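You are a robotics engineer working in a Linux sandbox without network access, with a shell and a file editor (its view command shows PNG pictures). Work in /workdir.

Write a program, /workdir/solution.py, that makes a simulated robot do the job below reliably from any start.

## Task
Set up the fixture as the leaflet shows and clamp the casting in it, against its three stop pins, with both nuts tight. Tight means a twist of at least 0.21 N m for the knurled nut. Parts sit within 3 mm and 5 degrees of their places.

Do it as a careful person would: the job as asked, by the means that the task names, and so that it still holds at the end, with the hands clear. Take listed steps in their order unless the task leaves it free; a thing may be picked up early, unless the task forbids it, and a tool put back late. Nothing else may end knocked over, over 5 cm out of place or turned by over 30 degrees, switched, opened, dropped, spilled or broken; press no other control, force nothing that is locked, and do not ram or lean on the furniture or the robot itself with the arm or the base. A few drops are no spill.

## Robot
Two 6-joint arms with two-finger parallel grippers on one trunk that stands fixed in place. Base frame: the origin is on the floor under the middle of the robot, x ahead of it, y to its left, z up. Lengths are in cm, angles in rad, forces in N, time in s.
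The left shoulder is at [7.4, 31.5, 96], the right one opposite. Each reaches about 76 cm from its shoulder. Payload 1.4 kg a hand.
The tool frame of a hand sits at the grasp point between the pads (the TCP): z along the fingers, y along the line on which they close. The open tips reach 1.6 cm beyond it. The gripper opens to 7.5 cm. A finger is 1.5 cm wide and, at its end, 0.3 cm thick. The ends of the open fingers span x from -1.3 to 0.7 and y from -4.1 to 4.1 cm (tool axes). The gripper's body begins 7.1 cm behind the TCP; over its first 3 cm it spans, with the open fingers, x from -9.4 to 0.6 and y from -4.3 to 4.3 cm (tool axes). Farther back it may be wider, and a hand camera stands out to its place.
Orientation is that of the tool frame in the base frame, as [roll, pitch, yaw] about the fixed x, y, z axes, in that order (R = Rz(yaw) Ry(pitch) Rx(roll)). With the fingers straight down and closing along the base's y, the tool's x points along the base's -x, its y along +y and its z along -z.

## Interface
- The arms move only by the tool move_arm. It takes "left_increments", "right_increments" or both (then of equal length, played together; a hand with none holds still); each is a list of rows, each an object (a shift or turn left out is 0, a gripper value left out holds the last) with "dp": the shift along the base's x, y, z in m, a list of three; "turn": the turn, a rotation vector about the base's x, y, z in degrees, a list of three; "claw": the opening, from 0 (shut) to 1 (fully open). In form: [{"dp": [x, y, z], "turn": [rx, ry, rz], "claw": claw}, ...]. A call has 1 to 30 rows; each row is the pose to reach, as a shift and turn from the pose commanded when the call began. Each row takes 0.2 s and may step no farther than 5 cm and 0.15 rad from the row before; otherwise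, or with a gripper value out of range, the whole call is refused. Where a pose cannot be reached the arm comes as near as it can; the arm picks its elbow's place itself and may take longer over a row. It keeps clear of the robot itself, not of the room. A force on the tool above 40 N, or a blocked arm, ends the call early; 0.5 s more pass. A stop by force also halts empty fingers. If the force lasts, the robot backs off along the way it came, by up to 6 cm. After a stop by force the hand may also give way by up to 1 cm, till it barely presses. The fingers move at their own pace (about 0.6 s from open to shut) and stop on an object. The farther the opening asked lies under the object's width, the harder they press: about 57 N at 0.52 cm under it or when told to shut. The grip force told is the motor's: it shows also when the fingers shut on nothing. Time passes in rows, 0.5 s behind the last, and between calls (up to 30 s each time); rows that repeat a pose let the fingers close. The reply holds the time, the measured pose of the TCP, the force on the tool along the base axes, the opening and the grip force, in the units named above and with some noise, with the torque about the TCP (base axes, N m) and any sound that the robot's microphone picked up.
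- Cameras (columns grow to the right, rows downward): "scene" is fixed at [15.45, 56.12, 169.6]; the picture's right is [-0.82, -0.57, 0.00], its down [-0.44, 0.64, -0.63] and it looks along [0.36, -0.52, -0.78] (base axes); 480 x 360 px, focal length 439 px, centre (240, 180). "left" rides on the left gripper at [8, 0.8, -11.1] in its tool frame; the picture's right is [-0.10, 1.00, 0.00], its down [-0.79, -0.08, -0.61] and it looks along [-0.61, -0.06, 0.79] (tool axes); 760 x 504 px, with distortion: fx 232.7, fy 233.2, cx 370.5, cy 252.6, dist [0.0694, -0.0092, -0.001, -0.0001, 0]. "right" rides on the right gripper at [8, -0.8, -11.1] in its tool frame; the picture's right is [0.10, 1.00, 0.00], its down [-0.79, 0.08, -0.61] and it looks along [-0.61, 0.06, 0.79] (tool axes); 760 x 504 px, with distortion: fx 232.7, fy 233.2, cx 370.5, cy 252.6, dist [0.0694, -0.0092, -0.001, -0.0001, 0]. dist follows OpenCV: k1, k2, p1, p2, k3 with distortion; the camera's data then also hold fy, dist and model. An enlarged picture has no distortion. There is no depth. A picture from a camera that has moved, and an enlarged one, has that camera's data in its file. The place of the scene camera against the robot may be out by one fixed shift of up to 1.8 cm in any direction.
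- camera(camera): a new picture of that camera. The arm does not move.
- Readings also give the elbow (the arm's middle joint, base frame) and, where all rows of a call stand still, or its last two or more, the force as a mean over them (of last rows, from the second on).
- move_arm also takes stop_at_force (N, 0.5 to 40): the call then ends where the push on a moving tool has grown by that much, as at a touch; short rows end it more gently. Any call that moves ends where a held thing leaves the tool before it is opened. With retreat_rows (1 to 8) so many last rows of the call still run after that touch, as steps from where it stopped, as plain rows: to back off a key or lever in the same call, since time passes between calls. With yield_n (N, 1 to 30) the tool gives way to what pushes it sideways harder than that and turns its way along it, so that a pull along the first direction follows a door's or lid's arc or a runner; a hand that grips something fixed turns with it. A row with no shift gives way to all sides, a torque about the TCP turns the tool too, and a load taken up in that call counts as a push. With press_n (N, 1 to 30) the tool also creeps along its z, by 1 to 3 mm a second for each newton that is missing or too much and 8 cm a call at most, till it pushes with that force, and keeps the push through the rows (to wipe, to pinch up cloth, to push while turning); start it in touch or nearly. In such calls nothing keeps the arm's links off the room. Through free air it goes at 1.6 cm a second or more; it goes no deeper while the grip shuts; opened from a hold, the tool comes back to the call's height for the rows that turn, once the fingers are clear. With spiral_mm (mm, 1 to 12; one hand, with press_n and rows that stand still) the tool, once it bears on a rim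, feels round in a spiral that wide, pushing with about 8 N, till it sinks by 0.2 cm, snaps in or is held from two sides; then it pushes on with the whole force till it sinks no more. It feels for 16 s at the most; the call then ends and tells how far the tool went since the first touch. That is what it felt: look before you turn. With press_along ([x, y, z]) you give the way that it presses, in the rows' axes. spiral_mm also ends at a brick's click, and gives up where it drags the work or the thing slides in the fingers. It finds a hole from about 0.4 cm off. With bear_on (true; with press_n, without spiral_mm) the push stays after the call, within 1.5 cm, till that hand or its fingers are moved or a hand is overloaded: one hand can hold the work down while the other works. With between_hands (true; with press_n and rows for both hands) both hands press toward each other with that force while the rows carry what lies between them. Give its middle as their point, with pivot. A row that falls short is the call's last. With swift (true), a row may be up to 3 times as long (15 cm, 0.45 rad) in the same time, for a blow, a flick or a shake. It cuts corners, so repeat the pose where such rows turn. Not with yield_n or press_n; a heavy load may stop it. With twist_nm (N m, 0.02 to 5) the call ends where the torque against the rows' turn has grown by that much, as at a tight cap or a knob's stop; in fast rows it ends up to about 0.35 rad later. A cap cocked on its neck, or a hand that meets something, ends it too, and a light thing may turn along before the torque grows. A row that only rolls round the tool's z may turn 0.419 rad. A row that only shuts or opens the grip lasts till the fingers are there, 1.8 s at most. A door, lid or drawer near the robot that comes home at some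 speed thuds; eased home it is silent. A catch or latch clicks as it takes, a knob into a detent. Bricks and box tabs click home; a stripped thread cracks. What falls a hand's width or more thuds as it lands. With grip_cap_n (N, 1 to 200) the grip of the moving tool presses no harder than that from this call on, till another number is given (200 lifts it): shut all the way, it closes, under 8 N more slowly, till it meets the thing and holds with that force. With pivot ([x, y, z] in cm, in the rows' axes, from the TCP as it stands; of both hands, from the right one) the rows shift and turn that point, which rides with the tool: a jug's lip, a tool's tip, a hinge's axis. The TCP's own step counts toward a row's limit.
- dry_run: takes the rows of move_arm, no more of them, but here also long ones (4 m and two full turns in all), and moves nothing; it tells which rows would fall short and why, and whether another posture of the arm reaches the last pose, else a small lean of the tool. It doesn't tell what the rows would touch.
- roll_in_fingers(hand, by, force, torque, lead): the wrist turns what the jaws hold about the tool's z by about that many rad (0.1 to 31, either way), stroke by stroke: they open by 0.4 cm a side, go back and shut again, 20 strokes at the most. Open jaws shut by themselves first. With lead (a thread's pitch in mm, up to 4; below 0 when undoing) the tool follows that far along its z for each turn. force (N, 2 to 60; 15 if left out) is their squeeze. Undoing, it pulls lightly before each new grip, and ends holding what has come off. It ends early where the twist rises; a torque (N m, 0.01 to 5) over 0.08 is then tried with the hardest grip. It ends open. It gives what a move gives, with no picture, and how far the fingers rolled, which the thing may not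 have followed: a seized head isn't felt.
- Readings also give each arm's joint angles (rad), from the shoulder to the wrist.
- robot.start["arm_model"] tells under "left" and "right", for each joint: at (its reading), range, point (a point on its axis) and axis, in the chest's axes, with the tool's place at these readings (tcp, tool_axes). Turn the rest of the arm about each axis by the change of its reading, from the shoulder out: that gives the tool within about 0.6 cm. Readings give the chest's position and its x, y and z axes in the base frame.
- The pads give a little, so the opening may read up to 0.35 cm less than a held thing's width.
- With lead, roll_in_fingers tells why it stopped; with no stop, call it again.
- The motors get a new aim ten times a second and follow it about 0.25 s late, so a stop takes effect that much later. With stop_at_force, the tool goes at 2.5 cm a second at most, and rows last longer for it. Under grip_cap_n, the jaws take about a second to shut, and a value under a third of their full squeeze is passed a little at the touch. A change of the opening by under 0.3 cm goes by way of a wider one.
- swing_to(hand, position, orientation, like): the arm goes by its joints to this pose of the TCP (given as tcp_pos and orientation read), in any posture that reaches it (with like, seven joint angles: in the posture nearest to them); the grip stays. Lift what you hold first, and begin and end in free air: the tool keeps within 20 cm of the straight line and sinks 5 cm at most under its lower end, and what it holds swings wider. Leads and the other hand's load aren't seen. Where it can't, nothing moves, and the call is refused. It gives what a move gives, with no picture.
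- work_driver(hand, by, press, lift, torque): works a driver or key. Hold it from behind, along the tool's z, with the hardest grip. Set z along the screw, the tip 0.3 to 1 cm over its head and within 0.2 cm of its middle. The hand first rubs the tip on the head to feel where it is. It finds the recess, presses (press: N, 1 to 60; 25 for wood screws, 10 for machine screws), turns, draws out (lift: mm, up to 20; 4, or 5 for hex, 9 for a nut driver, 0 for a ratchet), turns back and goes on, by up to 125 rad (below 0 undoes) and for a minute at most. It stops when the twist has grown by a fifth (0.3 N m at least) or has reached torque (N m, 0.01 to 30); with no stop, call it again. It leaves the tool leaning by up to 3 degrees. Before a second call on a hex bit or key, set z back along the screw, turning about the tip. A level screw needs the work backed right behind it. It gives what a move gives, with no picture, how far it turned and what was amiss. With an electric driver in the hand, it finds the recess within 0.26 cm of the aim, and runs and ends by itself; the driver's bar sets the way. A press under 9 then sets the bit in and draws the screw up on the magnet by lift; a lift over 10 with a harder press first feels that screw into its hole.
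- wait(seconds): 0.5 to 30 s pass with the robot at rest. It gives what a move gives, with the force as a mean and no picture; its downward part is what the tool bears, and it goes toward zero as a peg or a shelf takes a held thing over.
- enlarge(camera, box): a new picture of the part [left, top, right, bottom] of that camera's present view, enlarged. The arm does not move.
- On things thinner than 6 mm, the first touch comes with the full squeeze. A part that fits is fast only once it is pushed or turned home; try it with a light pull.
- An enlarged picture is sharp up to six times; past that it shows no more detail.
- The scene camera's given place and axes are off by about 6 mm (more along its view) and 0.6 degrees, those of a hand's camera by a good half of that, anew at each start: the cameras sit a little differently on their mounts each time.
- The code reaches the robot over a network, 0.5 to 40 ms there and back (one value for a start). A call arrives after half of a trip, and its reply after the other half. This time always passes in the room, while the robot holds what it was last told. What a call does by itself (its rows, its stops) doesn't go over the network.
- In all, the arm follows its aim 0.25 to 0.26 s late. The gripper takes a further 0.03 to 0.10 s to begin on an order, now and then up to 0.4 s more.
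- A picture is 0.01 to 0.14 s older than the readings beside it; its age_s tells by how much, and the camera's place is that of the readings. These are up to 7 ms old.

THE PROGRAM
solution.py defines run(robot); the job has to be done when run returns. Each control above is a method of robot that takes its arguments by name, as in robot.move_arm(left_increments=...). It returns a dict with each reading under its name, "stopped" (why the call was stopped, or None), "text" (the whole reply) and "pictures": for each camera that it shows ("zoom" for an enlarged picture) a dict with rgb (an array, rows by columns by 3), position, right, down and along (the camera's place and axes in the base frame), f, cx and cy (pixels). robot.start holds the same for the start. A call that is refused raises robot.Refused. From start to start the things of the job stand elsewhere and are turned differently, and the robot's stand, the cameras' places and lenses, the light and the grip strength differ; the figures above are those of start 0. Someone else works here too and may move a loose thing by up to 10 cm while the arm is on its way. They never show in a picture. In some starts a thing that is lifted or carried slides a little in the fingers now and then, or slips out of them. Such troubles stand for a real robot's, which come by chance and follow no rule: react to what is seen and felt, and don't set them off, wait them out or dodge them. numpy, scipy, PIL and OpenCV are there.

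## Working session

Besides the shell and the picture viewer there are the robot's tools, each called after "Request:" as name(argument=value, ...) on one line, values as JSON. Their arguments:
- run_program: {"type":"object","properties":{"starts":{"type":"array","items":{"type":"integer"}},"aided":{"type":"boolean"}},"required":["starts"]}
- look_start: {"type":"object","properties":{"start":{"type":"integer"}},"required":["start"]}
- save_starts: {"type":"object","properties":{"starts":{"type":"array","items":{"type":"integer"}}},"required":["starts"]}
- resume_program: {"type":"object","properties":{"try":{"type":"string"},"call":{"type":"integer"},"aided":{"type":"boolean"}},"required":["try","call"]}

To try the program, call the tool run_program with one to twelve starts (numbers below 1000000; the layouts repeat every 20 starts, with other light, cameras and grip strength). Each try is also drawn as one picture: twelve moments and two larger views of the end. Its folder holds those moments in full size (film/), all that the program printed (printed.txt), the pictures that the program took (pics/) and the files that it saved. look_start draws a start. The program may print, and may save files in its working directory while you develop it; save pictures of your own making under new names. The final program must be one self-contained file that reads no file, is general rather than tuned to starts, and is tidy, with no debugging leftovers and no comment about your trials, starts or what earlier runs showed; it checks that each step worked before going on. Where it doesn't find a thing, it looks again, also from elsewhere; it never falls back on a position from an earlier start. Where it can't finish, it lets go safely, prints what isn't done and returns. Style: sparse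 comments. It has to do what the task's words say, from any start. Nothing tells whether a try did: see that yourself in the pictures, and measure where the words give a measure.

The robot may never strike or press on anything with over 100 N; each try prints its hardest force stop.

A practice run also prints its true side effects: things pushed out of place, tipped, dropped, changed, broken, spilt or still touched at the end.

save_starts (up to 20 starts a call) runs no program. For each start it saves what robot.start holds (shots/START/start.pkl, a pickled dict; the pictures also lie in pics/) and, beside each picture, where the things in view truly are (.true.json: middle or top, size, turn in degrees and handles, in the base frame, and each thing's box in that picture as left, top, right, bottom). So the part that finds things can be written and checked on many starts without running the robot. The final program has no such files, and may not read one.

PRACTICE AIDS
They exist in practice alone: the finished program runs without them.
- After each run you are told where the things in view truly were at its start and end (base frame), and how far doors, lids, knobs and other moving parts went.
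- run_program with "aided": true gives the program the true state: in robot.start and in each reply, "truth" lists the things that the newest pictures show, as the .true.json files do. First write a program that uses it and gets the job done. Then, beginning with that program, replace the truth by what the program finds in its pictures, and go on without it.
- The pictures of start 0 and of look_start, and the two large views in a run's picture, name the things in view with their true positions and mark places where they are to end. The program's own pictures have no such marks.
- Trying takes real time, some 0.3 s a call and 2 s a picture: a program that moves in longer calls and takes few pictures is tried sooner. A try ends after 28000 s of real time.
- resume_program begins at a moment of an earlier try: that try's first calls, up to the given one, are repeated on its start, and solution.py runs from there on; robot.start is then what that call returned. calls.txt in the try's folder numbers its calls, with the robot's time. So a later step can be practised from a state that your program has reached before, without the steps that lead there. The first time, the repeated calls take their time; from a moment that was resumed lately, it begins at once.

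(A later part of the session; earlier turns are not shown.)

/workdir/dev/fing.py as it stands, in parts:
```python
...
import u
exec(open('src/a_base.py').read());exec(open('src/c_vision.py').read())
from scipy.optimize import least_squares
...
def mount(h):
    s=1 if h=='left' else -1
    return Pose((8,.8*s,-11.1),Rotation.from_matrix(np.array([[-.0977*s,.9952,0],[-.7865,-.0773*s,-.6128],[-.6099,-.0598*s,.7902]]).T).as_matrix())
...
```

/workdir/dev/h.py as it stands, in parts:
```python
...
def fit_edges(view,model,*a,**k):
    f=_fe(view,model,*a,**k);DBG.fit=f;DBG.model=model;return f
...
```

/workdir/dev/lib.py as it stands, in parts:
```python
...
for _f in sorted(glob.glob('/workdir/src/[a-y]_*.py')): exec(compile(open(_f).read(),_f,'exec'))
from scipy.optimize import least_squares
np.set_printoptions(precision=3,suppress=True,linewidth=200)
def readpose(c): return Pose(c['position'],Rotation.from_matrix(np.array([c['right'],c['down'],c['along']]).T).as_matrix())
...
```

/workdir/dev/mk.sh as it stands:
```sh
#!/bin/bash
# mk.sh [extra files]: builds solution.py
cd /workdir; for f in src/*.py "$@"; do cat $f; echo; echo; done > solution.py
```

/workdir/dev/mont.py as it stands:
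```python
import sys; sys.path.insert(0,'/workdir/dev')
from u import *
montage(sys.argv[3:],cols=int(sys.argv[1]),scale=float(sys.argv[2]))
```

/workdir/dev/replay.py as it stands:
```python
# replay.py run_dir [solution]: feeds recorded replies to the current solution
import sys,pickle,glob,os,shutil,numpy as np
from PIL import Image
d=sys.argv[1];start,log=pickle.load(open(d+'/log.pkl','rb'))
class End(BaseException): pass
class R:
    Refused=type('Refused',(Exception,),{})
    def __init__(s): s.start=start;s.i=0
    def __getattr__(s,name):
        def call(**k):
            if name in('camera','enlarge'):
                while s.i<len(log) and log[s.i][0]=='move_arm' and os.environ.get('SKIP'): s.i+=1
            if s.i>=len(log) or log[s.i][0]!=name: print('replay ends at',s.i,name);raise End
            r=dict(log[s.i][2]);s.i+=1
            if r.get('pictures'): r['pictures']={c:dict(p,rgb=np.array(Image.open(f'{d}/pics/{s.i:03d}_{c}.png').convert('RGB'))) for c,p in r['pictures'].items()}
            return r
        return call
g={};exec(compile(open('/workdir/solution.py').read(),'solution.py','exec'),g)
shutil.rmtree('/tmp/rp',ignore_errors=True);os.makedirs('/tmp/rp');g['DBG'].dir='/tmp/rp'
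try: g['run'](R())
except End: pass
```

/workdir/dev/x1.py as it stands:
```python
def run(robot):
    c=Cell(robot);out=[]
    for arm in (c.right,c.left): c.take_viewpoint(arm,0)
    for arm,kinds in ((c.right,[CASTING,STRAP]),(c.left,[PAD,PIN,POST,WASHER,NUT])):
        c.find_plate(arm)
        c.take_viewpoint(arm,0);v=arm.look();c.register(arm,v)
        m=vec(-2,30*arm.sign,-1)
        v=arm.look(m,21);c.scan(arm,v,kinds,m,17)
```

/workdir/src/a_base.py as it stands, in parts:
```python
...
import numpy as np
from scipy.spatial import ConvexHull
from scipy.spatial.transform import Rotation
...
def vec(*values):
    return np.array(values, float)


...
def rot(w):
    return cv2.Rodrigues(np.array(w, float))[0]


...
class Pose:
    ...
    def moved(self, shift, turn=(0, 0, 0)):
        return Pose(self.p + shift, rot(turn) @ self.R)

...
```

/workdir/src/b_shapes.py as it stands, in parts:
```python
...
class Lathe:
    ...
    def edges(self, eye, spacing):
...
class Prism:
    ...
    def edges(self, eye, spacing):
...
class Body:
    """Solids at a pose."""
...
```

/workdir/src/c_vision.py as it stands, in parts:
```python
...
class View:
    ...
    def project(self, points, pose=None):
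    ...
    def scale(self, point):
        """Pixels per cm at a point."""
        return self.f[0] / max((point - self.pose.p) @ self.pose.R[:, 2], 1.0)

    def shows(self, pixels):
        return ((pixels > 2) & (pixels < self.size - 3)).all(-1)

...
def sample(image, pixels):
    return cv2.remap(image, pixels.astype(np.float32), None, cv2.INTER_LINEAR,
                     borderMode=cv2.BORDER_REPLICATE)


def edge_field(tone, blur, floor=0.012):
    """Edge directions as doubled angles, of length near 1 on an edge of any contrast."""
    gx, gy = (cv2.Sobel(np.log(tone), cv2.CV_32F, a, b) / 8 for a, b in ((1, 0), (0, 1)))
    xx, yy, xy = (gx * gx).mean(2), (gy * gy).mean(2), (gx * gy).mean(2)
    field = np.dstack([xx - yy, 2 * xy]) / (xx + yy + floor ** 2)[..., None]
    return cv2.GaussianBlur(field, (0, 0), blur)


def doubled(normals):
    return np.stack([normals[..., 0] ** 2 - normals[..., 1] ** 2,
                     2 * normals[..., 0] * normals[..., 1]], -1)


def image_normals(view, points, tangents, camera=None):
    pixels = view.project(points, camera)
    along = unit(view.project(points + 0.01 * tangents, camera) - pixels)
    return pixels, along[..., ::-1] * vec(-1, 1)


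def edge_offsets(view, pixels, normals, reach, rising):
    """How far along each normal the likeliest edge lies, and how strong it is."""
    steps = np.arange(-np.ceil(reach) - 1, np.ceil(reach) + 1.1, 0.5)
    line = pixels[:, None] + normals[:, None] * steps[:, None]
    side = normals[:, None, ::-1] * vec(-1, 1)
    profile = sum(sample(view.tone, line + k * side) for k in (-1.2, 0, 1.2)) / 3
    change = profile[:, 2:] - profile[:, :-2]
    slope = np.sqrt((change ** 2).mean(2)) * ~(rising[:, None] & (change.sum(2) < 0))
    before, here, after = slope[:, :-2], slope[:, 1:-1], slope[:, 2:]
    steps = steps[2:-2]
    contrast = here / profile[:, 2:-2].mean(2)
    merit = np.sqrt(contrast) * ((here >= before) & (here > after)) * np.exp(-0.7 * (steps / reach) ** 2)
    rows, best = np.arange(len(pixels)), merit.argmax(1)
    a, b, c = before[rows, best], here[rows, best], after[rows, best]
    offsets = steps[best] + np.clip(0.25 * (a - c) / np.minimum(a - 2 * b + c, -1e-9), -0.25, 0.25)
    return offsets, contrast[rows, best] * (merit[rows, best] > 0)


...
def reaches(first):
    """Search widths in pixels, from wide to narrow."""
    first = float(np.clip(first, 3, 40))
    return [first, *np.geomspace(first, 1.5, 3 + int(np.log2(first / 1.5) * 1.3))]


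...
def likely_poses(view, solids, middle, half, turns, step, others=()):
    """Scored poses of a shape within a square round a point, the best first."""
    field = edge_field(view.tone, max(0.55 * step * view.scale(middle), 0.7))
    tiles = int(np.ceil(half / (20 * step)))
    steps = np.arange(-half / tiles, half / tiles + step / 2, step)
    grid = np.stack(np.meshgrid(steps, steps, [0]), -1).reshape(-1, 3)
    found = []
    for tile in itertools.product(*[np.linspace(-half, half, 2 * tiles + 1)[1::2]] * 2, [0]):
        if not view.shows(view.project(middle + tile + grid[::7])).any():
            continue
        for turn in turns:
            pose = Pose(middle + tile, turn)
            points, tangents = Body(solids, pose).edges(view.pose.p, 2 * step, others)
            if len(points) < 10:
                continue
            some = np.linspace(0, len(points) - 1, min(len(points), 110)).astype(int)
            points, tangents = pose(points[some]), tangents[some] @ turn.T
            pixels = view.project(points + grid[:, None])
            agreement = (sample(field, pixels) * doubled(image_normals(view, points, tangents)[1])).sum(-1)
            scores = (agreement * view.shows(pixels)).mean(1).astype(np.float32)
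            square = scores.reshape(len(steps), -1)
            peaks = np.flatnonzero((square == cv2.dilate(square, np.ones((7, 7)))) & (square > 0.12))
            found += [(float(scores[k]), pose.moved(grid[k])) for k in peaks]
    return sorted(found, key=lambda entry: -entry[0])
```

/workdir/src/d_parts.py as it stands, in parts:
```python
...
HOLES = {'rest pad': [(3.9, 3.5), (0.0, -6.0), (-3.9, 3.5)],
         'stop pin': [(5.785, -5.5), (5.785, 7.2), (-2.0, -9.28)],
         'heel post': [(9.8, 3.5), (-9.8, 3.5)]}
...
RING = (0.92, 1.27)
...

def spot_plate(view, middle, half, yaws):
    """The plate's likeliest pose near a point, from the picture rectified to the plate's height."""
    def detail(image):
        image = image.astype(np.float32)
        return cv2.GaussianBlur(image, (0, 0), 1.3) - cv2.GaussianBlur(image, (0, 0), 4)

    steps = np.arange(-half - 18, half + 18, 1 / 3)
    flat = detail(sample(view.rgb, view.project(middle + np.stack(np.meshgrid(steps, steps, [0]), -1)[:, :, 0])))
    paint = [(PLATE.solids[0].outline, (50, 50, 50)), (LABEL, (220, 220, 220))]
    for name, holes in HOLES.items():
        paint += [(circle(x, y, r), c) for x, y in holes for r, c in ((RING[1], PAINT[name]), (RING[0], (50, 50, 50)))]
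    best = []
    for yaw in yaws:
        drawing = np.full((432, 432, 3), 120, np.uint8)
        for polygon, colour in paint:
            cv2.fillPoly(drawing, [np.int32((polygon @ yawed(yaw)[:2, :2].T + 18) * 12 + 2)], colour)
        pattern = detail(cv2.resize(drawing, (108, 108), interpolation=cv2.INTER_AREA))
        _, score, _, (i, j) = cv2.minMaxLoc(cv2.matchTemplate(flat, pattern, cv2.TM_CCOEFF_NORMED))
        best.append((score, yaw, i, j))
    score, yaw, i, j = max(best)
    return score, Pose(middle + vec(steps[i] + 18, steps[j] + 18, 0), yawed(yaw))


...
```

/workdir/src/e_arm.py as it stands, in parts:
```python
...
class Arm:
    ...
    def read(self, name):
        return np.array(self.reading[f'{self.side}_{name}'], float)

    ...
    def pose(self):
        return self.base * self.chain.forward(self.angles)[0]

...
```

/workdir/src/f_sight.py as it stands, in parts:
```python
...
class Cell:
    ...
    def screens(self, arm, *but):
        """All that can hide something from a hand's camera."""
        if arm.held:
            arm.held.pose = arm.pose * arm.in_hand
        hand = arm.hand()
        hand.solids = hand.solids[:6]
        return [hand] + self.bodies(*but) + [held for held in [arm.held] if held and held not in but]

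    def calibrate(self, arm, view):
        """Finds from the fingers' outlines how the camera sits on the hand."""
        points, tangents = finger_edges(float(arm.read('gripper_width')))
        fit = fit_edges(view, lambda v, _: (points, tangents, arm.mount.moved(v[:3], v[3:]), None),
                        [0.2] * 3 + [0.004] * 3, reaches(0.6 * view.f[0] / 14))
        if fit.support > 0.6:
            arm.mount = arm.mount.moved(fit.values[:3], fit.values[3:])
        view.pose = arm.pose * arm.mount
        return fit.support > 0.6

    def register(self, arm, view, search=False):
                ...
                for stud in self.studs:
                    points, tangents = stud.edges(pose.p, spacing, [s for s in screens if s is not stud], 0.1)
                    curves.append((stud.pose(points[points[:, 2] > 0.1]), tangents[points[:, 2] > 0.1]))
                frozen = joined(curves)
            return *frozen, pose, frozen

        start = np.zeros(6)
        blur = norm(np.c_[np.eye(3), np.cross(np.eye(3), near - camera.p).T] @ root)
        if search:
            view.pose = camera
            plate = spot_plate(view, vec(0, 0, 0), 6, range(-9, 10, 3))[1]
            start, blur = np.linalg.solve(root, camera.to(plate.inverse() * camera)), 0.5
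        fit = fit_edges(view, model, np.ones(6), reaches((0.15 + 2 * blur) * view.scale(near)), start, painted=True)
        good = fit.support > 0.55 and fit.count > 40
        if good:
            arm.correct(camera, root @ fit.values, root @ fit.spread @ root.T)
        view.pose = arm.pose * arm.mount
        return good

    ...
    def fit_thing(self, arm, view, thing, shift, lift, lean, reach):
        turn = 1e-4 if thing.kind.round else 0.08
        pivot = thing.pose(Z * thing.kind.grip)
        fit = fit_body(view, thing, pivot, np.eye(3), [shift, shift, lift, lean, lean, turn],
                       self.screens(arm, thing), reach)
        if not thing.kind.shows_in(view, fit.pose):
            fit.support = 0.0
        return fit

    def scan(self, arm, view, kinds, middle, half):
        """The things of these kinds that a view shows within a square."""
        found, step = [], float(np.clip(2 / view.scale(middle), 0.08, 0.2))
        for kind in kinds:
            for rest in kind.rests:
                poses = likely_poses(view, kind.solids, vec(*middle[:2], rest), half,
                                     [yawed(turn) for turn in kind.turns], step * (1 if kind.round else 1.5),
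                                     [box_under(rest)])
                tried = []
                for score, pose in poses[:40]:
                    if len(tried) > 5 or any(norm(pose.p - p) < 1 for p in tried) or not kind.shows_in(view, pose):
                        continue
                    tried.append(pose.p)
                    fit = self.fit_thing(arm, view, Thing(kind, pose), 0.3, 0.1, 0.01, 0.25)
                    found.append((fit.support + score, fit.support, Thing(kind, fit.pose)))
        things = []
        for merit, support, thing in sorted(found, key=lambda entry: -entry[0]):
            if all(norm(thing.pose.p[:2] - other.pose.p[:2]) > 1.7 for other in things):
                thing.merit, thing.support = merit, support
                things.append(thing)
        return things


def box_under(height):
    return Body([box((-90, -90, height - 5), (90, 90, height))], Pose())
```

Request:
run_program(starts=[5,9,12])

```text
start 5: the program crashed; ended at 56 s after 25 calls; force stops 0; side effects: none; picture: runs/009_start5/film.png
truly, at the start (base frame, cm): rest pad middle [53.3, 31.7, 76.0], turned -90.0 degrees; rest pad middle [53.3, 22.7, 76.0], turned -90.0 degrees; rest pad middle [58.7, 27.2, 76.0], turned -90.0 degrees; stop pin middle [58.7, 31.7, 77.3], turned -90.0 degrees; stop pin middle [58.8, 18.3, 77.3], turned -90.0 degrees; stop pin middle [53.3, 18.3, 77.3], turned -90.0 degrees; heel post middle [53.3, 27.2, 77.1], turned -90.0 degrees; heel post middle [58.7, 22.8, 77.1], turned -90.0 degrees; master casting middle [53.0, -24.9, 76.3], turned -93.0 degrees; strap clamp middle [55.6, -38.3, 76.2], turned -86.0 degrees; thick washer middle [53.4, 39.5, 76.1], turned -90.0 degrees; strap clamp middle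 [56.7, -42.9, 76.2], turned -88.0 degrees; thick washer middle [60.5, 39.1, 75.1], turned -92.0 degrees; knurled nut middle [44.7, 25.3, 74.9], turned -64.0 degrees; knurled nut middle [46.5, 18.8, 74.9], turned -99.0 degrees
truly, at the end (base frame, cm): rest pad middle [53.3, 31.7, 76.0], turned -90.0 degrees; rest pad middle [53.3, 22.7, 76.0], turned -90.0 degrees; rest pad middle [58.7, 27.2, 76.0], turned -90.0 degrees; stop pin middle [58.7, 31.7, 77.3], turned -90.0 degrees; stop pin middle [58.8, 18.3, 77.3], turned -90.0 degrees; stop pin middle [53.3, 18.3, 77.3], turned -90.0 degrees; heel post middle [53.3, 27.2, 77.1], turned -90.0 degrees; heel post middle [58.7, 22.8, 77.1], turned -90.0 degrees; master casting middle [53.0, -24.9, 76.3], turned -93.0 degrees; strap clamp middle [55.6, -38.3, 76.2], turned -86.0 degrees; thick washer middle [53.4, 39.5, 76.1], turned -90.0 degrees; strap clamp middle [56.7, -42.9, 76.2], turned -88.0 degrees; thick washer middle [60.5, 39.1, 75.1], turned -92.0 degrees; knurled nut middle [44.7, 25.3, 74.9], turned -64.0 degrees; knurled nut middle [46.5, 18.8, 74.9], turned -99.0 degrees
Traceback (most recent call last):
  File "solution.py", line 1055, in run
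    try: _run(Logged(robot))
         ~~~~^^^^^^^^^^^^^^^
  File "solution.py", line 1001, in run
    c.find_plate(arm)
    ~~~~~~~~~~~~^^^^^
  File "solution.py", line 959, in find_plate
    raise Trouble(f'the {arm.side} hand does not find the plate')
<run_path>.Trouble: the left hand does not find the plate

start 9: the program ran to its end; ended at 51 s after 18 calls; force stops 0; side effects: none; picture: runs/009_start9/film.png
truly, at the start (base frame, cm): rest pad middle [53.3, 31.7, 76.0], turned -90.0 degrees; rest pad middle [53.3, 22.7, 76.0], turned -90.0 degrees; rest pad middle [58.7, 27.2, 76.0], turned -90.0 degrees; stop pin middle [58.7, 31.7, 77.3], turned -90.0 degrees; stop pin middle [58.8, 18.3, 77.3], turned -90.0 degrees; stop pin middle [53.3, 18.3, 77.3], turned -90.0 degrees; heel post middle [53.3, 27.2, 77.1], turned -90.0 degrees; heel post middle [58.7, 22.8, 77.1], turned -90.0 degrees; master casting middle [56.7, -23.3, 76.3], turned -95.0 degrees; strap clamp middle [56.8, -39.7, 76.2], turned -90.0 degrees; thick washer middle [50.6, 39.9, 74.9], turned -89.0 degrees; strap clamp middle [56.0, -43.5, 76.2], turned -90.0 degrees; thick washer middle [56.5, 39.8, 75.1], turned -94.0 degrees; knurled nut middle [43.2, 31.5, 74.9], turned -101.0 degrees; knurled nut middle [44.9, 19.9, 74.9], turned -95.0 degrees
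truly, at the end (base frame, cm): rest pad middle [53.3, 31.7, 76.0], turned -90.0 degrees; rest pad middle [53.3, 22.7, 76.0], turned -90.0 degrees; rest pad middle [58.7, 27.2, 76.0], turned -90.0 degrees; stop pin middle [58.7, 31.7, 77.3], turned -90.0 degrees; stop pin middle [58.8, 18.3, 77.3], turned -90.0 degrees; stop pin middle [53.3, 18.3, 77.3], turned -90.0 degrees; heel post middle [53.3, 27.2, 77.1], turned -90.0 degrees; heel post middle [58.7, 22.8, 77.1], turned -90.0 degrees; master casting middle [56.7, -23.3, 76.3], turned -95.0 degrees; strap clamp middle [56.8, -39.7, 76.2], turned -90.0 degrees; thick washer middle [50.6, 39.9, 74.9], turned -89.0 degrees; strap clamp middle [56.0, -43.5, 76.2], turned -90.0 degrees; thick washer middle [56.5, 39.8, 75.1], turned -94.0 degrees; knurled nut middle [43.2, 31.5, 74.9], turned -101.0 degrees; knurled nut middle [44.9, 19.9, 74.9], turned -95.0 degrees

start 12: the program crashed; ended at 51 s after 23 calls; force stops 0; side effects: none; picture: runs/009_start12/film.png
truly, at the start (base frame, cm): rest pad middle [53.3, 31.7, 76.0], turned -90.0 degrees; rest pad middle [53.3, 22.7, 76.0], turned -90.0 degrees; rest pad middle [58.7, 27.2, 76.0], turned -90.0 degrees; stop pin middle [58.7, 31.7, 77.3], turned -90.0 degrees; stop pin middle [58.8, 18.3, 77.3], turned -90.0 degrees; stop pin middle [53.3, 18.3, 77.3], turned -90.0 degrees; heel post middle [53.3, 27.2, 77.1], turned -90.0 degrees; heel post middle [58.7, 22.8, 77.1], turned -90.0 degrees; master casting middle [51.9, -24.6, 76.3], turned -95.0 degrees; strap clamp middle [55.6, -38.8, 76.2], turned -74.0 degrees; thick washer middle [53.4, 39.5, 76.1], turned -90.0 degrees; strap clamp middle [55.0, -43.9, 76.2],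 turned -92.0 degrees; thick washer middle [58.6, 39.5, 76.1], turned -90.0 degrees; knurled nut middle [39.1, 24.4, 74.9], turned -79.0 degrees; knurled nut middle [44.8, 24.3, 74.9], turned -68.0 degrees
truly, at the end (base frame, cm): rest pad middle [53.3, 31.7, 76.0], turned -90.0 degrees; rest pad middle [53.3, 22.7, 76.0], turned -90.0 degrees; rest pad middle [58.7, 27.2, 76.0], turned -90.0 degrees; stop pin middle [58.7, 31.7, 77.3], turned -90.0 degrees; stop pin middle [58.8, 18.3, 77.3], turned -90.0 degrees; stop pin middle [53.3, 18.3, 77.3], turned -90.0 degrees; heel post middle [53.3, 27.2, 77.1], turned -90.0 degrees; heel post middle [58.7, 22.8, 77.1], turned -90.0 degrees; master casting middle [51.9, -24.6, 76.3], turned -95.0 degrees; strap clamp middle [55.6, -38.8, 76.2], turned -74.0 degrees; thick washer middle [53.4, 39.5, 76.1], turned -90.0 degrees; strap clamp middle [55.0, -43.9, 76.2], turned -92.0 degrees; thick washer middle [58.6, 39.5, 76.1], turned -90.0 degrees; knurled nut middle [39.1, 24.4, 74.9], turned -79.0 degrees; knurled nut middle [44.8, 24.3, 74.9], turned -68.0 degrees; leaflet middle [77.9, -3.1, 87.3], turned -84.0 degrees
Traceback (most recent call last):
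  File "solution.py", line 1055, in run
    try: _run(Logged(robot))
         ~~~~^^^^^^^^^^^^^^^
  File "solution.py", line 1001, in run
    c.find_plate(arm)
    ~~~~~~~~~~~~^^^^^
  File "solution.py", line 959, in find_plate
    raise Trouble(f'the {arm.side} hand does not find the plate')
<run_path>.Trouble: the right hand does not find the plate
```

```bash
cd /workdir; cat runs/009_*/dbg.txt; ls runs/009_start5; python dev/mont.py 3 .66 $(for s in 5 9 12; do ls runs/009_start$s/o_* | tail -5 | sed -n '1p;3p;5p'; done)
```

```text
004  cal r True 0.87 114 [ 0.22  0.26  0.   -0.13  0.09 -0.08]
007  reg r False 0.43 247 [0. 0. 0. 0. 0. 0.]
007  reg r False 0.43 247 [0. 0. 0. 0. 0. 0.]
011  reg r False 0.24 146 [0. 0. 0. 0. 0. 0.]
011  reg r False 0.24 146 [0. 0. 0. 0. 0. 0.]
015  reg r False 0.48 275 [0. 0. 0. 0. 0. 0.]
015  reg r False 0.48 275 [0. 0. 0. 0. 0. 0.]
019  reg r False 0.42 236 [0. 0. 0. 0. 0. 0.]
019  reg r False 0.42 236 [0. 0. 0. 0. 0. 0.]
023  reg r False 0.24 149 [0. 0. 0. 0. 0. 0.]
023  reg r False 0.24 149 [0. 0. 0. 0. 0. 0.]
004  cal r True 0.9 121 [ 0.53 -0.24 -0.15 -0.11  0.26  0.18]
007  reg r True 0.85 492 [-0.88 -2.32 -0.19  1.18  1.21 -0.12]
009  reg r True 0.77 535 [-0.06 -0.14  0.53  0.27 -0.57 -0.48]
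010  scan 26.16 casting [  0.6  -30.05  -1.94] -3 s0.91 m1.47; strap [  4.64 -43.23  -0.4 ] 2 s0.87 m1.47; strap [  3.52 -38.64  -0.4 ] 4 s0.84 m1.37; strap [  1.71 -43.56  -0.4 ] 7 s0.35 m0.68; strap [  0.56 -38.66  -0.4 ] 0 s0.37 m0.64; casting [  0.72 -27.78  -1.93] -3 s0.43 m0.63; strap [  7.3  -43.15  -0.42] 2 s0.31 m0.58; casting [ -2.19 -30.05  -2.01] 4 s0.17 m0.35
012  cal l False 0.37 46 [0. 0. 0. 0. 0. 0.]
015  cal l False 0.31 39 [0. 0. 0. 0. 0. 0.]
018  cal l False 0.18 23 [0. 0. 0. 0. 0. 0.]
021  cal l False 0.31 40 [0. 0. 0. 0. 0. 0.]
024  cal l False 0.35 44 [0. 0. 0. 0. 0. 0.]
004  cal r True 0.83 105 [-0.23  0.01  0.26 -0.09 -0.14  0.1 ]
007  reg r True 0.84 417 [ 0.36 -1.53  0.33 -0.2  -3.03 -0.61]
009  reg r False 0.54 371 [0. 0. 0. 0. 0. 0.]
010  scan 27.23 strap [  5.21 -44.62  -0.45] 0 s0.77 m1.43; strap [  5.81 -40.83  -0.43] -0 s0.72 m1.30; casting [  5.2  -29.56  -2.22] -5 s0.70 m1.17; strap [  2.24 -44.54  -0.41] -1 s0.47 m0.79; strap [  7.74 -44.57  -0.42] 1 s0.34 m0.60; casting [  4.71 -32.15  -2.02] -5 s0.32 m0.52; casting [  2.46 -29.45  -1.95] -3 s0.23 m0.43; casting [  5.27 -46.69  -1.99] 4 s0.23 m0.41
012  cal l True 0.92 122 [ 0.37 -0.05  0.01  0.33  0.07 -0.13]
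015  reg l True 0.89 467 [-2.35 -0.    0.5  -0.96 -3.14  5.8 ]
017  reg l True 0.68 478 [-1.28 -0.39  0.39 -0.82 -0.73  0.1 ]
018  scan 17.51 rest pad [ 1.36 22.74  0.  ] 0 s0.86 m1.66; rest pad [ 1.38 31.8   0.  ] -0 s0.81 m1.61; knurled nut [-8.82 31.51 -1.96] 0 s0.89 m1.61; heel post [ 1.43 27.25 -0.  ] -0 s0.79 m1.54; rest pad [ 6.88 27.27  0.01] 0 s0.71 m1.51; stop pin [ 1.37 18.19  0.  ] -0 s0.81 m1.49; heel post [ 6.98 22.71 -0.01] -0 s0.77 m1.46; stop pin [ 6.98 31.8  -0.01] 0 s0.82 m1.45; washer [ 4.66 39.88 -1.2 ] 0 s0.78 m1.44; knurled nut [-7.15 19.9  -1.98] 0 s0.69 m1.40; stop pin [ 6.93 18.18  0.  ] -0 s0.75 m1.31; washer [-2.36 39.57 -0.2 ] -0 s0.55 m1.10; washer [-8.4  21.15 -0.2 ] 0 s0.46 m0.89; stop pin [-0.31 33.14 -0.  ] 0 s0.35 m0.68; stop pin [14.95 33.66  0.  ] 0 s0.00 m0.35
calls.txt
dbg.txt
film
film.png
log.pkl
o_004.jpg
o_007.jpg
o_009.jpg
o_010.jpg
o_012.jpg
o_015.jpg
o_018.jpg
o_021.jpg
o_024.jpg
pics
printed.txt
solution.py
```

```bash
cd /workdir; python dev/mont.py 2 1 runs/009_start12/o_007.jpg runs/009_start5/o_012.jpg runs/009_start9/o_009.jpg runs/009_start9/o_018.jpg
```

```text
(no output)
```

View /tmp/m.png

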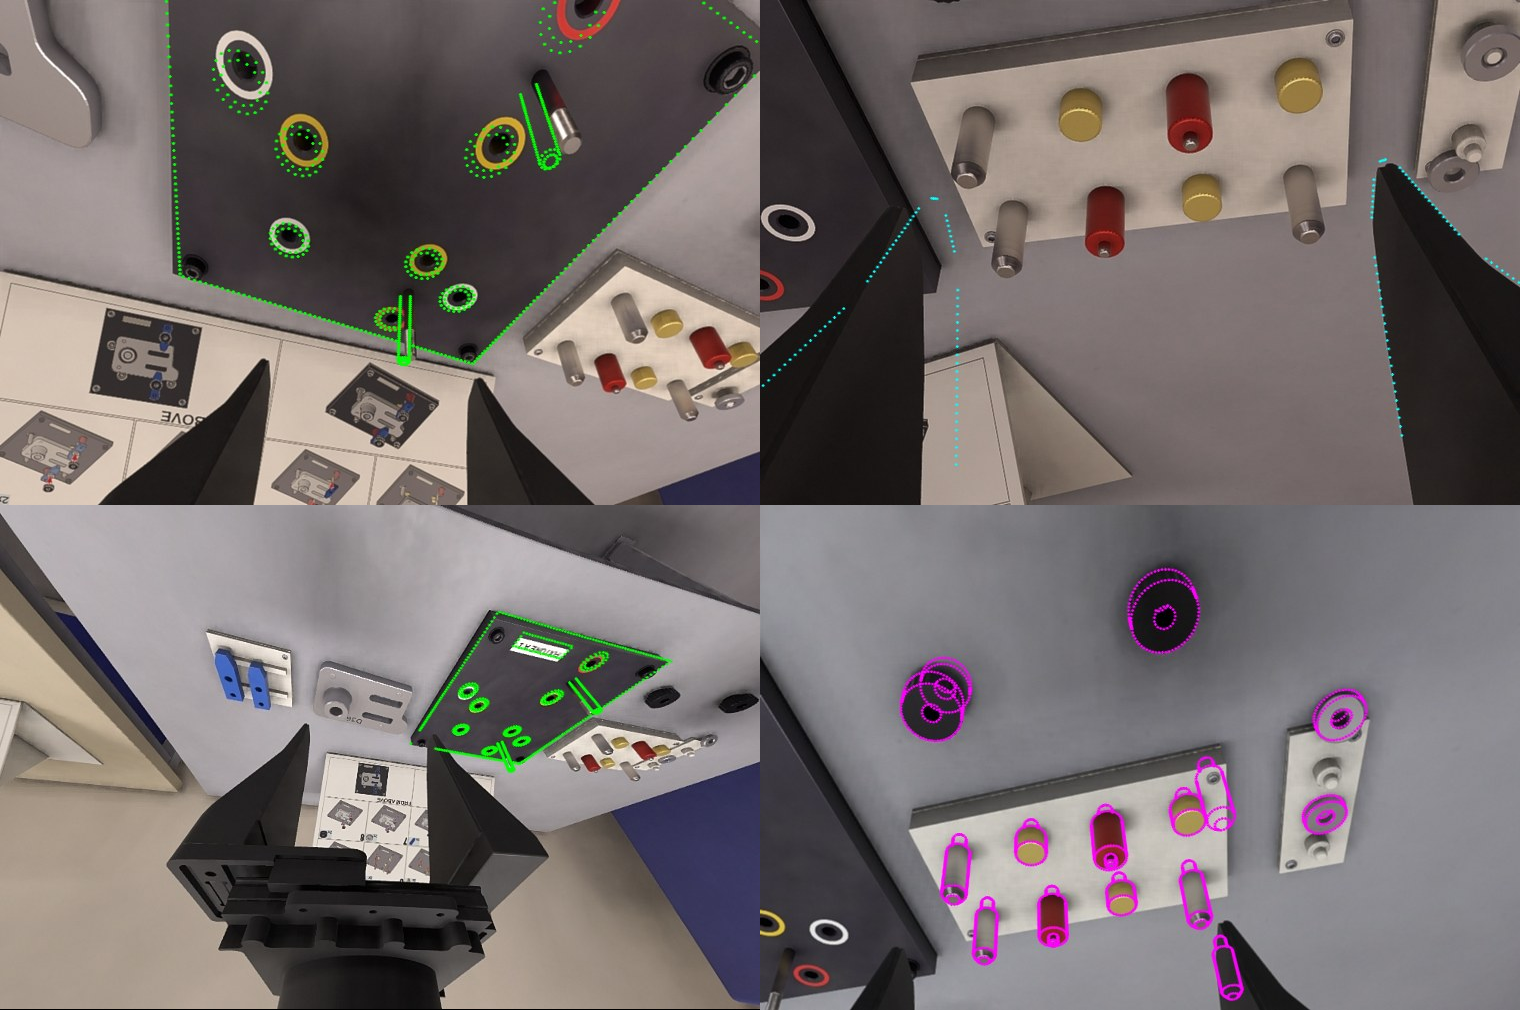

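```bash
cd /workdir; python - <<'E'
s=open('src/d_parts.py').read()
s=s.replace('''def spot_plate(''','''def rectified(view, middle, steps):
    return sample(view.rgb, view.project(middle + np.stack(np.meshgrid(steps, steps, [0]), -1)[:, :, 0]))


def spot_rings(view, plate):
    """The painted rings found near where the plate's pose puts them, and their pixels."""
    radii = np.hypot(*np.meshgrid(*[np.arange(-9, 10) / 6] * 2))
    pattern = np.exp(-((radii - np.mean(RING)) / 0.25) ** 2).astype(np.float32)
    rings, pixels = [], []
    for ring in np.c_[np.vstack(list(HOLES.values())), np.zeros(8)]:
        flat = rectified(view, plate(ring), np.arange(-20, 21) / 6).max(2).astype(np.float32)
        _, score, _, peak = cv2.minMaxLoc(cv2.matchTemplate(flat, pattern, cv2.TM_CCOEFF_NORMED))
        if score > 0.55:
            rings.append(ring)
            pixels.append(view.project(plate(ring) + vec(peak[0] - 11, peak[1] - 11, 0) / 6))
    return np.array(rings), np.array(pixels)


def spot_plate(''')
s=s.replace("detail(sample(view.rgb, view.project(middle + np.stack(np.meshgrid(steps, steps, [0]), -1)[:, :, 0])))","detail(rectified(view, middle, steps))")
open('src/d_parts.py','w').write(s)
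s=open('src/a_base.py').read()
s=s.replace("from scipy.spatial import","from scipy.optimize import least_squares\nfrom scipy.spatial import")
open('src/a_base.py','w').write(s)
s=open('src/c_vision.py').read()
s=s.replace('''def edge_offsets(''','''def agreement(view, field, pixels, normals):
    """How well a picture's edges agree with a shape's, for each set of pixels."""
    return ((sample(field, pixels) * doubled(normals)).sum(-1) * view.shows(pixels)).mean(-1)


def edge_offsets(''')
s=s.replace('''            pixels = view.project(points + grid[:, None])
            agreement = (sample(field, pixels) * doubled(image_normals(view, points, tangents)[1])).sum(-1)
            scores = (agreement * view.shows(pixels)).mean(1).astype(np.float32)
''','''            scores = agreement(view, field, view.project(points + grid[:, None]),
                               image_normals(view, points, tangents)[1]).astype(np.float32)
''')
open('src/c_vision.py','w').write(s)
s=open('src/f_sight.py').read()
s=s.replace('''        fit = fit_edges(view, lambda v, _: (points, tangents, arm.mount.moved(v[:3], v[3:]), None),
                        [0.2] * 3 + [0.004] * 3, reaches(0.6 * view.f[0] / 14))
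''','''        shifts = np.mgrid[-0.9:0.91:0.06, -0.9:0.91:0.06, -0.6:0.61:0.15].reshape(3, -1).T @ arm.mount.R.T
        scores = agreement(view, edge_field(view.tone, 2.5), view.project(points - shifts[:, None], arm.mount),
                           image_normals(view, points, tangents, arm.mount)[1])
        fit = fit_edges(view, lambda v, _: (points, tangents, arm.mount.moved(v[:3], v[3:]), None),
                        [0.25] * 3 + [0.004] * 3, reaches(7), np.r_[shifts[scores.argmax()], 0, 0, 0])
''')
a=s.index("        if search:\n");b=s.index("        fit = fit_edges(view, model, np.ones(6)")
s=s[:a]+'''        if search or blur > 0.35:
            view.pose = camera
            rings, pixels = spot_rings(view, spot_plate(view, vec(0, 0, 0), 6, range(-9, 10, 3))[1] if search else Pose())
            if len(rings) > 2:
                start, blur = least_squares(
                    lambda v: np.r_[(view.project(rings, camera.moved(*np.split(root @ v, 2))) - pixels).ravel()
                                    / (0.1 * view.scale(near)), 0.3 * v], start, loss='soft_l1').x, 0.12
'''+s[b:]
s=s.replace("self.screens(arm, thing), reach)","self.screens(arm, thing) + [box_under(thing.pose.p[2] - 0.3)], reach)")
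s=s.replace("[box_under(rest)])","[box_under(rest - 0.1)])")
open('src/f_sight.py','w').write(s)
E
dev/mk.sh dev/x1.py dev/h.py
for s in 12 5; do timeout 100 python dev/replay.py runs/009_start$s 2>&1 | tail -1; cut -c1-200 /tmp/rp/dbg.txt; done
python -m cProfile -s tottime dev/replay.py runs/009_start9 | head -22; cut -c1-200 /tmp/rp/dbg.txt
```

```text
FileNotFoundError: [Errno 2] No such file or directory: 'runs/009_start12/pics/004_zoom.png'
FileNotFoundError: [Errno 2] No such file or directory: 'runs/009_start5/pics/004_zoom.png'
         657512 function calls (640931 primitive calls) in 1.711 seconds

   Ordered by: internal time

   ncalls  tottime  percall  cumtime  percall filename:lineno(function)
      497    0.131    0.000    0.131    0.000 {built-in method marshal.loads}
    89/86    0.118    0.001    0.133    0.002 {built-in method _imp.create_dynamic}
       50    0.047    0.001    0.047    0.001 {built-in method builtins.compile}
    89/59    0.041    0.000    0.484    0.008 {built-in method _imp.exec_dynamic}
      984    0.033    0.000    0.033    0.000 {built-in method _io.open_code}
      201    0.030    0.000    0.114    0.001 solution.py:637(forward)
  751/713    0.025    0.000    0.114    0.000 {built-in method builtins.__build_class__}
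     2637    0.024    0.000    0.024    0.000 {built-in method posix.stat}
  695/111    0.022    0.000    0.057    0.001 _parser.py:511(_parse)
     1224    0.022    0.000    0.022    0.000 {Rodrigues}
       20    0.020    0.001    0.020    0.001 {distanceTransform}
      243    0.019    0.000    0.020    0.000 {built-in method builtins.eval}
     1062    0.019    0.000    0.083    0.000 <frozen importlib._bootstrap_external>:1621(find_spec)
      984    0.018    0.000    0.018    0.000 {method 'read' of '_io.BufferedReader' objects}
     1108    0.016    0.000    0.016    0.000 {method 'findall' of 're.Pattern' objects}
69431/68117    0.016    0.000    0.016    0.000 {built-in method builtins.len}
      497    0.015    0.000    0.148    0.000 <frozen importlib._bootstrap_external>:779(_compile_bytecode)cut: /tmp/rp/dbg.txt: No such file or directory
cut: /tmp/rp/dbg.txt: No such file or directory
cut: /tmp/rp/dbg.txt: No such file or directory
```

```bash
cd /workdir; head -6 runs/009_start9/calls.txt | cut -c1-100; ls runs/009_start9/pics/*.png | xargs -n1 basename | tr '\n' ' '; sed -i 's/{s.i:03d}_{c}/{s.i+1:03d}_{c}/' dev/replay.py
for s in 12 5; do timeout 100 python dev/replay.py runs/009_start$s 2>&1 | tail -1; cut -c1-200 /tmp/rp/dbg.txt; done
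python -m cProfile -s tottime dev/replay.py runs/009_start9 | head -20; cut -c1-200 /tmp/rp/dbg.txt
```

```text
1 3.7 s move_arm
2 7.9 s move_arm
3 9.2 s move_arm
4 9.3 s enlarge
5 9.5 s camera
6 13.8 s move_arm
000_left.png 000_right.png 000_scene.png 005_zoom.png 006_right.png 009_zoom.png 011_right.png 012_zoom.png 015_zoom.png 016_left.png 018_zoom.png 021_left.png 022_zoom.png FileNotFoundError: [Errno 2] No such file or directory: 'runs/009_start12/pics/008_zoom.png'
004  cal r True 0.86 113 [ 0.22  0.27  0.   -0.11  0.08 -0.05]
FileNotFoundError: [Errno 2] No such file or directory: 'runs/009_start5/pics/008_zoom.png'
004  cal r True 0.87 118 [ 0.53 -0.25 -0.15 -0.13  0.24  0.17]
         702861 function calls (685823 primitive calls) in 3.904 seconds

   Ordered by: internal time

   ncalls  tottime  percall  cumtime  percall filename:lineno(function)
       72    0.694    0.010    0.694    0.010 {matchTemplate}
       55    0.292    0.005    0.293    0.005 solution.py:272(project)
     1397    0.146    0.000    0.146    0.000 {method 'reduce' of 'numpy.ufunc' objects}
    90/87    0.136    0.002    0.149    0.002 {built-in method _imp.create_dynamic}
      507    0.120    0.000    0.120    0.000 {built-in method marshal.loads}
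        1    0.107    0.107    0.701    0.701 solution.py:920(calibrate)
      151    0.101    0.001    0.101    0.001 {GaussianBlur}
       72    0.070    0.001    0.070    0.001 {resize}
       60    0.057    0.001    0.057    0.001 {built-in method builtins.compile}
     3069    0.054    0.000    0.054    0.000 {Rodrigues}
       20    0.054    0.003    0.054    0.003 {remap}
      284    0.051    0.000    0.204    0.001 solution.py:637(forward)
       16    0.050    0.003    0.050    0.003 {method 'decode' of 'ImagingDecoder' objects}
        1    0.050    0.050    0.988    0.988 solution.py:487(spot_plate)
    90/60    0.043    0.000    0.599    0.010 {built-in method _imp.exec_dynamic}
004  cal r True 0.83 105 [-0.23  0.01  0.27 -0.1  -0.14  0.09]
```

```bash
cd /workdir; python - <<'E'
s=open('dev/replay.py').read()
s=s.replace("class End(","PICS=sorted((f for f in glob.glob(d+'/pics/*.png') if '/000_' not in f),key=lambda f:int(os.path.basename(f).split('_')[0]))\nclass End(")
s=s.replace("f'{d}/pics/{s.i+1:03d}_{c}.png'","PICS.pop(0)")
open('dev/replay.py','w').write(s)
E
for s in 12 5; do timeout 100 python dev/replay.py runs/009_start$s 2>&1 | tail -1; cut -c1-200 /tmp/rp/dbg.txt; done
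python -m cProfile -s tottime dev/replay.py runs/009_start9 | head -18; cut -c1-200 /tmp/rp/dbg.txt
```

```text
replay ends at 9 enlarge
004  cal r True 0.86 113 [ 0.22  0.27  0.   -0.11  0.08 -0.05]
007  reg r True 0.83 474 [ 0.18 -1.93 -0.98 -0.35  4.37  3.41]
009  reg r True 0.65 418 [ 0.76 -0.55  0.02 -0.75 -0.31 -0.07]
Trouble: the left hand does not find the plate
004  cal r True 0.87 118 [ 0.53 -0.25 -0.15 -0.13  0.24  0.17]
007  reg r True 0.84 487 [-0.87 -2.32 -0.2   1.18  1.24 -0.12]
009  reg r True 0.77 536 [-0.07 -0.13  0.52  0.25 -0.56 -0.48]
010  scan 24.53 casting [  0.59 -30.05  -1.94] -3 s0.91 m1.47; strap [  4.63 -43.23  -0.4 ] 2 s0.87 m1.46; strap [  3.51 -38.64  -0.4 ] 4 s0.85 m1.38; strap [  1.71 -43.56  -0.4 ] 7 s0.37 m0.70; casti
012  cal l False 0.35 44 [0. 0. 0. 0. 0. 0.]
015  cal l False 0.35 44 [0. 0. 0. 0. 0. 0.]
018  cal l False 0.35 44 [0. 0. 0. 0. 0. 0.]
021  cal l False 0.22 29 [0. 0. 0. 0. 0. 0.]
024  cal l False 0.37 46 [0. 0. 0. 0. 0. 0.]
         2571286 function calls (2552303 primitive calls) in 53.834 seconds

   Ordered by: internal time

   ncalls  tottime  percall  cumtime  percall filename:lineno(function)
     5710   12.942    0.002   12.953    0.002 solution.py:272(project)
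    56724   10.655    0.000   10.655    0.000 {method 'reduce' of 'numpy.ufunc' objects}
     1873    5.048    0.003    5.048    0.003 {remap}
        8    4.076    0.509   42.171    5.271 solution.py:426(likely_poses)
     1810    2.336    0.001    6.742    0.004 solution.py:300(shows)
     3077    1.462    0.000    4.174    0.001 solution.py:233(hides)
      190    1.368    0.007    1.368    0.007 {matchTemplate}
      877    1.227    0.001   18.516    0.021 solution.py:333(agreement)
    19505    0.848    0.000    1.132    0.000 _index_tricks_impl.py:344(__getitem__)
     7137    0.668    0.000    2.896    0.000 solution.py:114(trace)
     2037    0.641    0.000    0.836    0.000 solution.py:150(distance)
    17568    0.523    0.000    0.523    0.000 {method 'astype' of 'numpy.ndarray' objects}
     9282    0.487    0.000    0.656    0.000 numeric.py:1219(roll)
004  cal r True 0.83 105 [-0.23  0.01  0.27 -0.1  -0.14  0.09]
007  reg r True 0.85 418 [ 0.36 -1.53  0.34 -0.2  -3.03 -0.62]
009  reg r False 0.32 221 [0. 0. 0. 0. 0. 0.]
010  scan 27.94 strap [  5.21 -44.61  -0.45] 0 s0.76 m1.41; strap [  5.81 -40.83  -0.43] -0 s0.74 m1.32; casting [  5.17 -29.56  -2.19] -5 s0.69 m1.16; strap [  2.24 -44.54  -0.41] -1 s0.46 m0.79; str
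012  cal l True 0.9 119 [ 0.37 -0.06  0.02  0.33  0.05 -0.14]
015  reg l True 0.9 470 [-2.35 -0.    0.5  -0.94 -3.12  5.79]
017  reg l True 0.67 476 [-1.32 -0.4   0.38 -0.82 -0.75  0.15]
018  scan 17.58 rest pad [ 1.33 22.74 -0.  ] 0 s1.00 m1.81; rest pad [ 6.86 27.27  0.  ] 0 s0.96 m1.77; rest pad [ 1.34 31.8  -0.  ] -0 s0.90 m1.71; knurled nut [-8.86 31.5  -1.96] 0 s0.90 m1.66; stop
```

```bash
cd /workdir; python - <<'E'
s=open('src/c_vision.py').read()
a=s.index("def agreement(");b=s.index("def edge_offsets(")
s=s[:a]+'''def agreement(view, field, points, tangents, shifts, camera=None):
    """How well an enlarged picture's edges agree with a shape's, for each shift of the shape."""
    camera = camera or view.pose
    lens = camera.R @ np.array([[view.f[0], 0, 0], [0, view.f[1], 0], [*view.centre, 1]])
    u, v, depth = (np.float32(a)[:, None] + np.float32(b)
                   for a, b in zip((shifts @ lens).T, ((points - camera.p) @ lens).T))
    depth = np.maximum(depth, 0.1)
    normals = doubled(image_normals(view, points, tangents, camera)[1])
    found = cv2.remap(field, u / depth, v / depth, cv2.INTER_NEAREST)
    return found.reshape(len(shifts), -1) @ np.float32(normals).ravel() / len(points)


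'''+s[b:]
s=s.replace('''            some = np.linspace(0, len(points) - 1, min(len(points), 110)).astype(int)
            points, tangents = pose(points[some]), tangents[some] @ turn.T
            scores = agreement(view, field, view.project(points + grid[:, None]),
                               image_normals(view, points, tangents)[1]).astype(np.float32)
''','''            some = np.linspace(0, len(points) - 1, min(len(points), 90)).astype(int)
            scores = agreement(view, field, pose(points[some]), tangents[some] @ turn.T, grid)
''')
s=s.replace("tiles = int(np.ceil(half / (20 * step)))","tiles = int(np.ceil(half / (25 * step)))")
s=s.replace("Body(solids, pose).edges(view.pose.p, 2 * step, others)","Body(solids, pose).edges(view.pose.p, 3 * step, others)")
open('src/c_vision.py','w').write(s)
s=open('src/f_sight.py').read()
a=s.index("        shifts = np.mgrid");b=s.index("        if fit.support > 0.6:")
s=s[:a]+'''        shifts = np.mgrid[-1:1:0.06, -1:1:0.06, -1.8:1.81:0.15].reshape(3, -1).T
        scores = agreement(view, edge_field(view.tone, 2.5), points, tangents, -shifts @ arm.mount.R.T, arm.mount)

        def model(values, _):
            return points, tangents, arm.mount * Pose(values[:3], rot(values[3:])), None

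        fit = fit_edges(view, model, [0.3, 0.3, 0.6] + [0.004] * 3, reaches(7), np.r_[shifts[scores.argmax()], 0, 0, 0])
'''+s[b:]
s=s.replace("arm.mount = arm.mount.moved(fit.values[:3], fit.values[3:])","arm.mount = model(fit.values, None)[2]")
s=s.replace("step * (1 if kind.round else 1.5)","step * max(1, kind.size / 4) ** 0.5")
open('src/f_sight.py','w').write(s)
E
dev/mk.sh dev/x1.py dev/h.py
for s in 5; do timeout 100 python dev/replay.py runs/009_start$s 2>&1 | tail -1; cut -c1-200 /tmp/rp/dbg.txt; done
python -m cProfile -s cumtime dev/replay.py runs/009_start9 | head -32 | tail -22 | cut -c1-100; cut -c1-900 /tmp/rp/dbg.txt | grep scan
```

```text
replay ends at 15 move_arm
004  cal r True 0.88 120 [ 0.54 -0.25 -0.16 -0.16  0.22  0.17]
007  reg r True 0.84 488 [-0.86 -2.32 -0.21  1.15  1.25 -0.13]
009  reg r True 0.76 531 [-0.06 -0.14  0.52  0.24 -0.56 -0.48]
010  scan 4.71 strap [  4.63 -43.23  -0.4 ] 2 s0.87 m1.50; casting [  0.6  -30.05  -1.94] -3 s0.91 m1.43; strap [  3.52 -38.64  -0.4 ] 4 s0.85 m1.41; strap [  1.7  -43.53  -0.4 ] 7 s0.40 m0.76; strap 
012  cal l True 0.9 102 [-0.87 -0.07  1.09  0.01  0.09 -0.03]
015  reg l True 0.7 404 [ 1.86  1.46 -0.26  0.23  2.56 -3.73]
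        2    0.005    0.002   11.190    5.595 solution.py:1084(_)
        2    0.004    0.002   10.487    5.244 solution.py:1006(scan)
        8    0.120    0.015    7.110    0.889 solution.py:433(likely_poses)
      853    0.136    0.000    6.494    0.008 solution.py:247(edges)
       72    0.011    0.000    4.667    0.065 __init__.py:1(<module>)
        2    0.000    0.000    4.300    2.150 solution.py:985(find_plate)
       45    0.002    0.000    3.967    0.088 solution.py:1069(fit_edges)
       45    0.200    0.004    3.965    0.088 solution.py:368(fit_edges)
 1902/881    0.043    0.000    3.585    0.004 solution.py:132(joined)
     1874    0.011    0.000    3.518    0.002 solution.py:250(<genexpr>)
       39    0.001    0.000    3.290    0.084 solution.py:997(fit_thing)
      544    0.760    0.001    3.253    0.006 solution.py:333(agreement)
       39    0.001    0.000    3.153    0.081 solution.py:415(fit_body)
     2413    0.924    0.000    2.661    0.001 solution.py:233(hides)
      627    0.206    0.000    2.552    0.004 solution.py:171(edges)
     1457    0.023    0.000    2.330    0.002 solution.py:423(model)
        4    0.119    0.030    2.059    0.515 solution.py:492(spot_plate)
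     4956    0.433    0.000    1.937    0.000 solution.py:114(trace)
    649/9    0.014    0.000    1.890    0.210 <frozen importlib._bootstrap>:1349(_find_and_load)
    647/9    0.013    0.000    1.889    0.210 <frozen importlib._bootstrap>:1304(_find_and_load_unlo
   619/10    0.007    0.000    1.884    0.188 <frozen importlib._bootstrap>:911(_load_unlocked)
   507/10    0.004    0.000    1.884    0.188 <frozen importlib._bootstrap_external>:1017(exec_modul
010  scan 4.45 strap [  5.21 -44.61  -0.45] 0 s0.76 m1.43; strap [  5.8  -40.82  -0.42] -0 s0.72 m1.34; casting [  5.17 -29.63  -2.18] -4 s0.71 m1.16; strap [  2.24 -44.6   -0.41] -0 s0.46 m0.81; strap [  2.94 -40.84  -0.41] 0 s0.53 m0.81; strap [  7.77 -44.58  -0.43] 1 s0.32 m0.58; strap [  8.73 -40.78  -0.4 ] 1 s0.31 m0.57; casting [  4.32 -37.34  -2.06] -6 s0.31 m0.50; casting [  4.77 -31.88  -2.05] -5 s0.27 m0.46
018  scan 6.04 rest pad [ 1.33 22.74  0.  ] 0 s1.00 m1.84; rest pad [ 6.86 27.27  0.01] 0 s0.98 m1.78; rest pad [ 1.35 31.8   0.  ] -0 s0.90 m1.73; knurled nut [-8.86 31.5  -1.96] 0 s0.91 m1.65; stop pin [ 1.34 18.2   0.01] -0 s0.94 m1.55; stop pin [ 6.94 31.81  0.  ] 0 s0.95 m1.51; heel post [ 1.4  27.26 -0.01] 0 s0.82 m1.50; heel post [ 6.94 22.72  0.  ] -0 s0.86 m1.48; washer [ 4.61 39.88 -1.19] 0 s0.81 m1.46; knurled nut [-7.17 19.9  -1.98] 0 s0.71 m1.45; stop pin [ 6.92 18.19 -0.  ] -0 s0.91 m1.42; washer [-2.41 39.57 -0.2 ] -0 s0.49 m1.05; washer [-8.47 21.17 -0.2 ] 0 s0.42 m0.84; stop pin [-0.31 33.15 -0.01] 0 s0.33 m0.64; stop pin [14.84 33.63  0.  ] 0 s0.00 m0.31
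```

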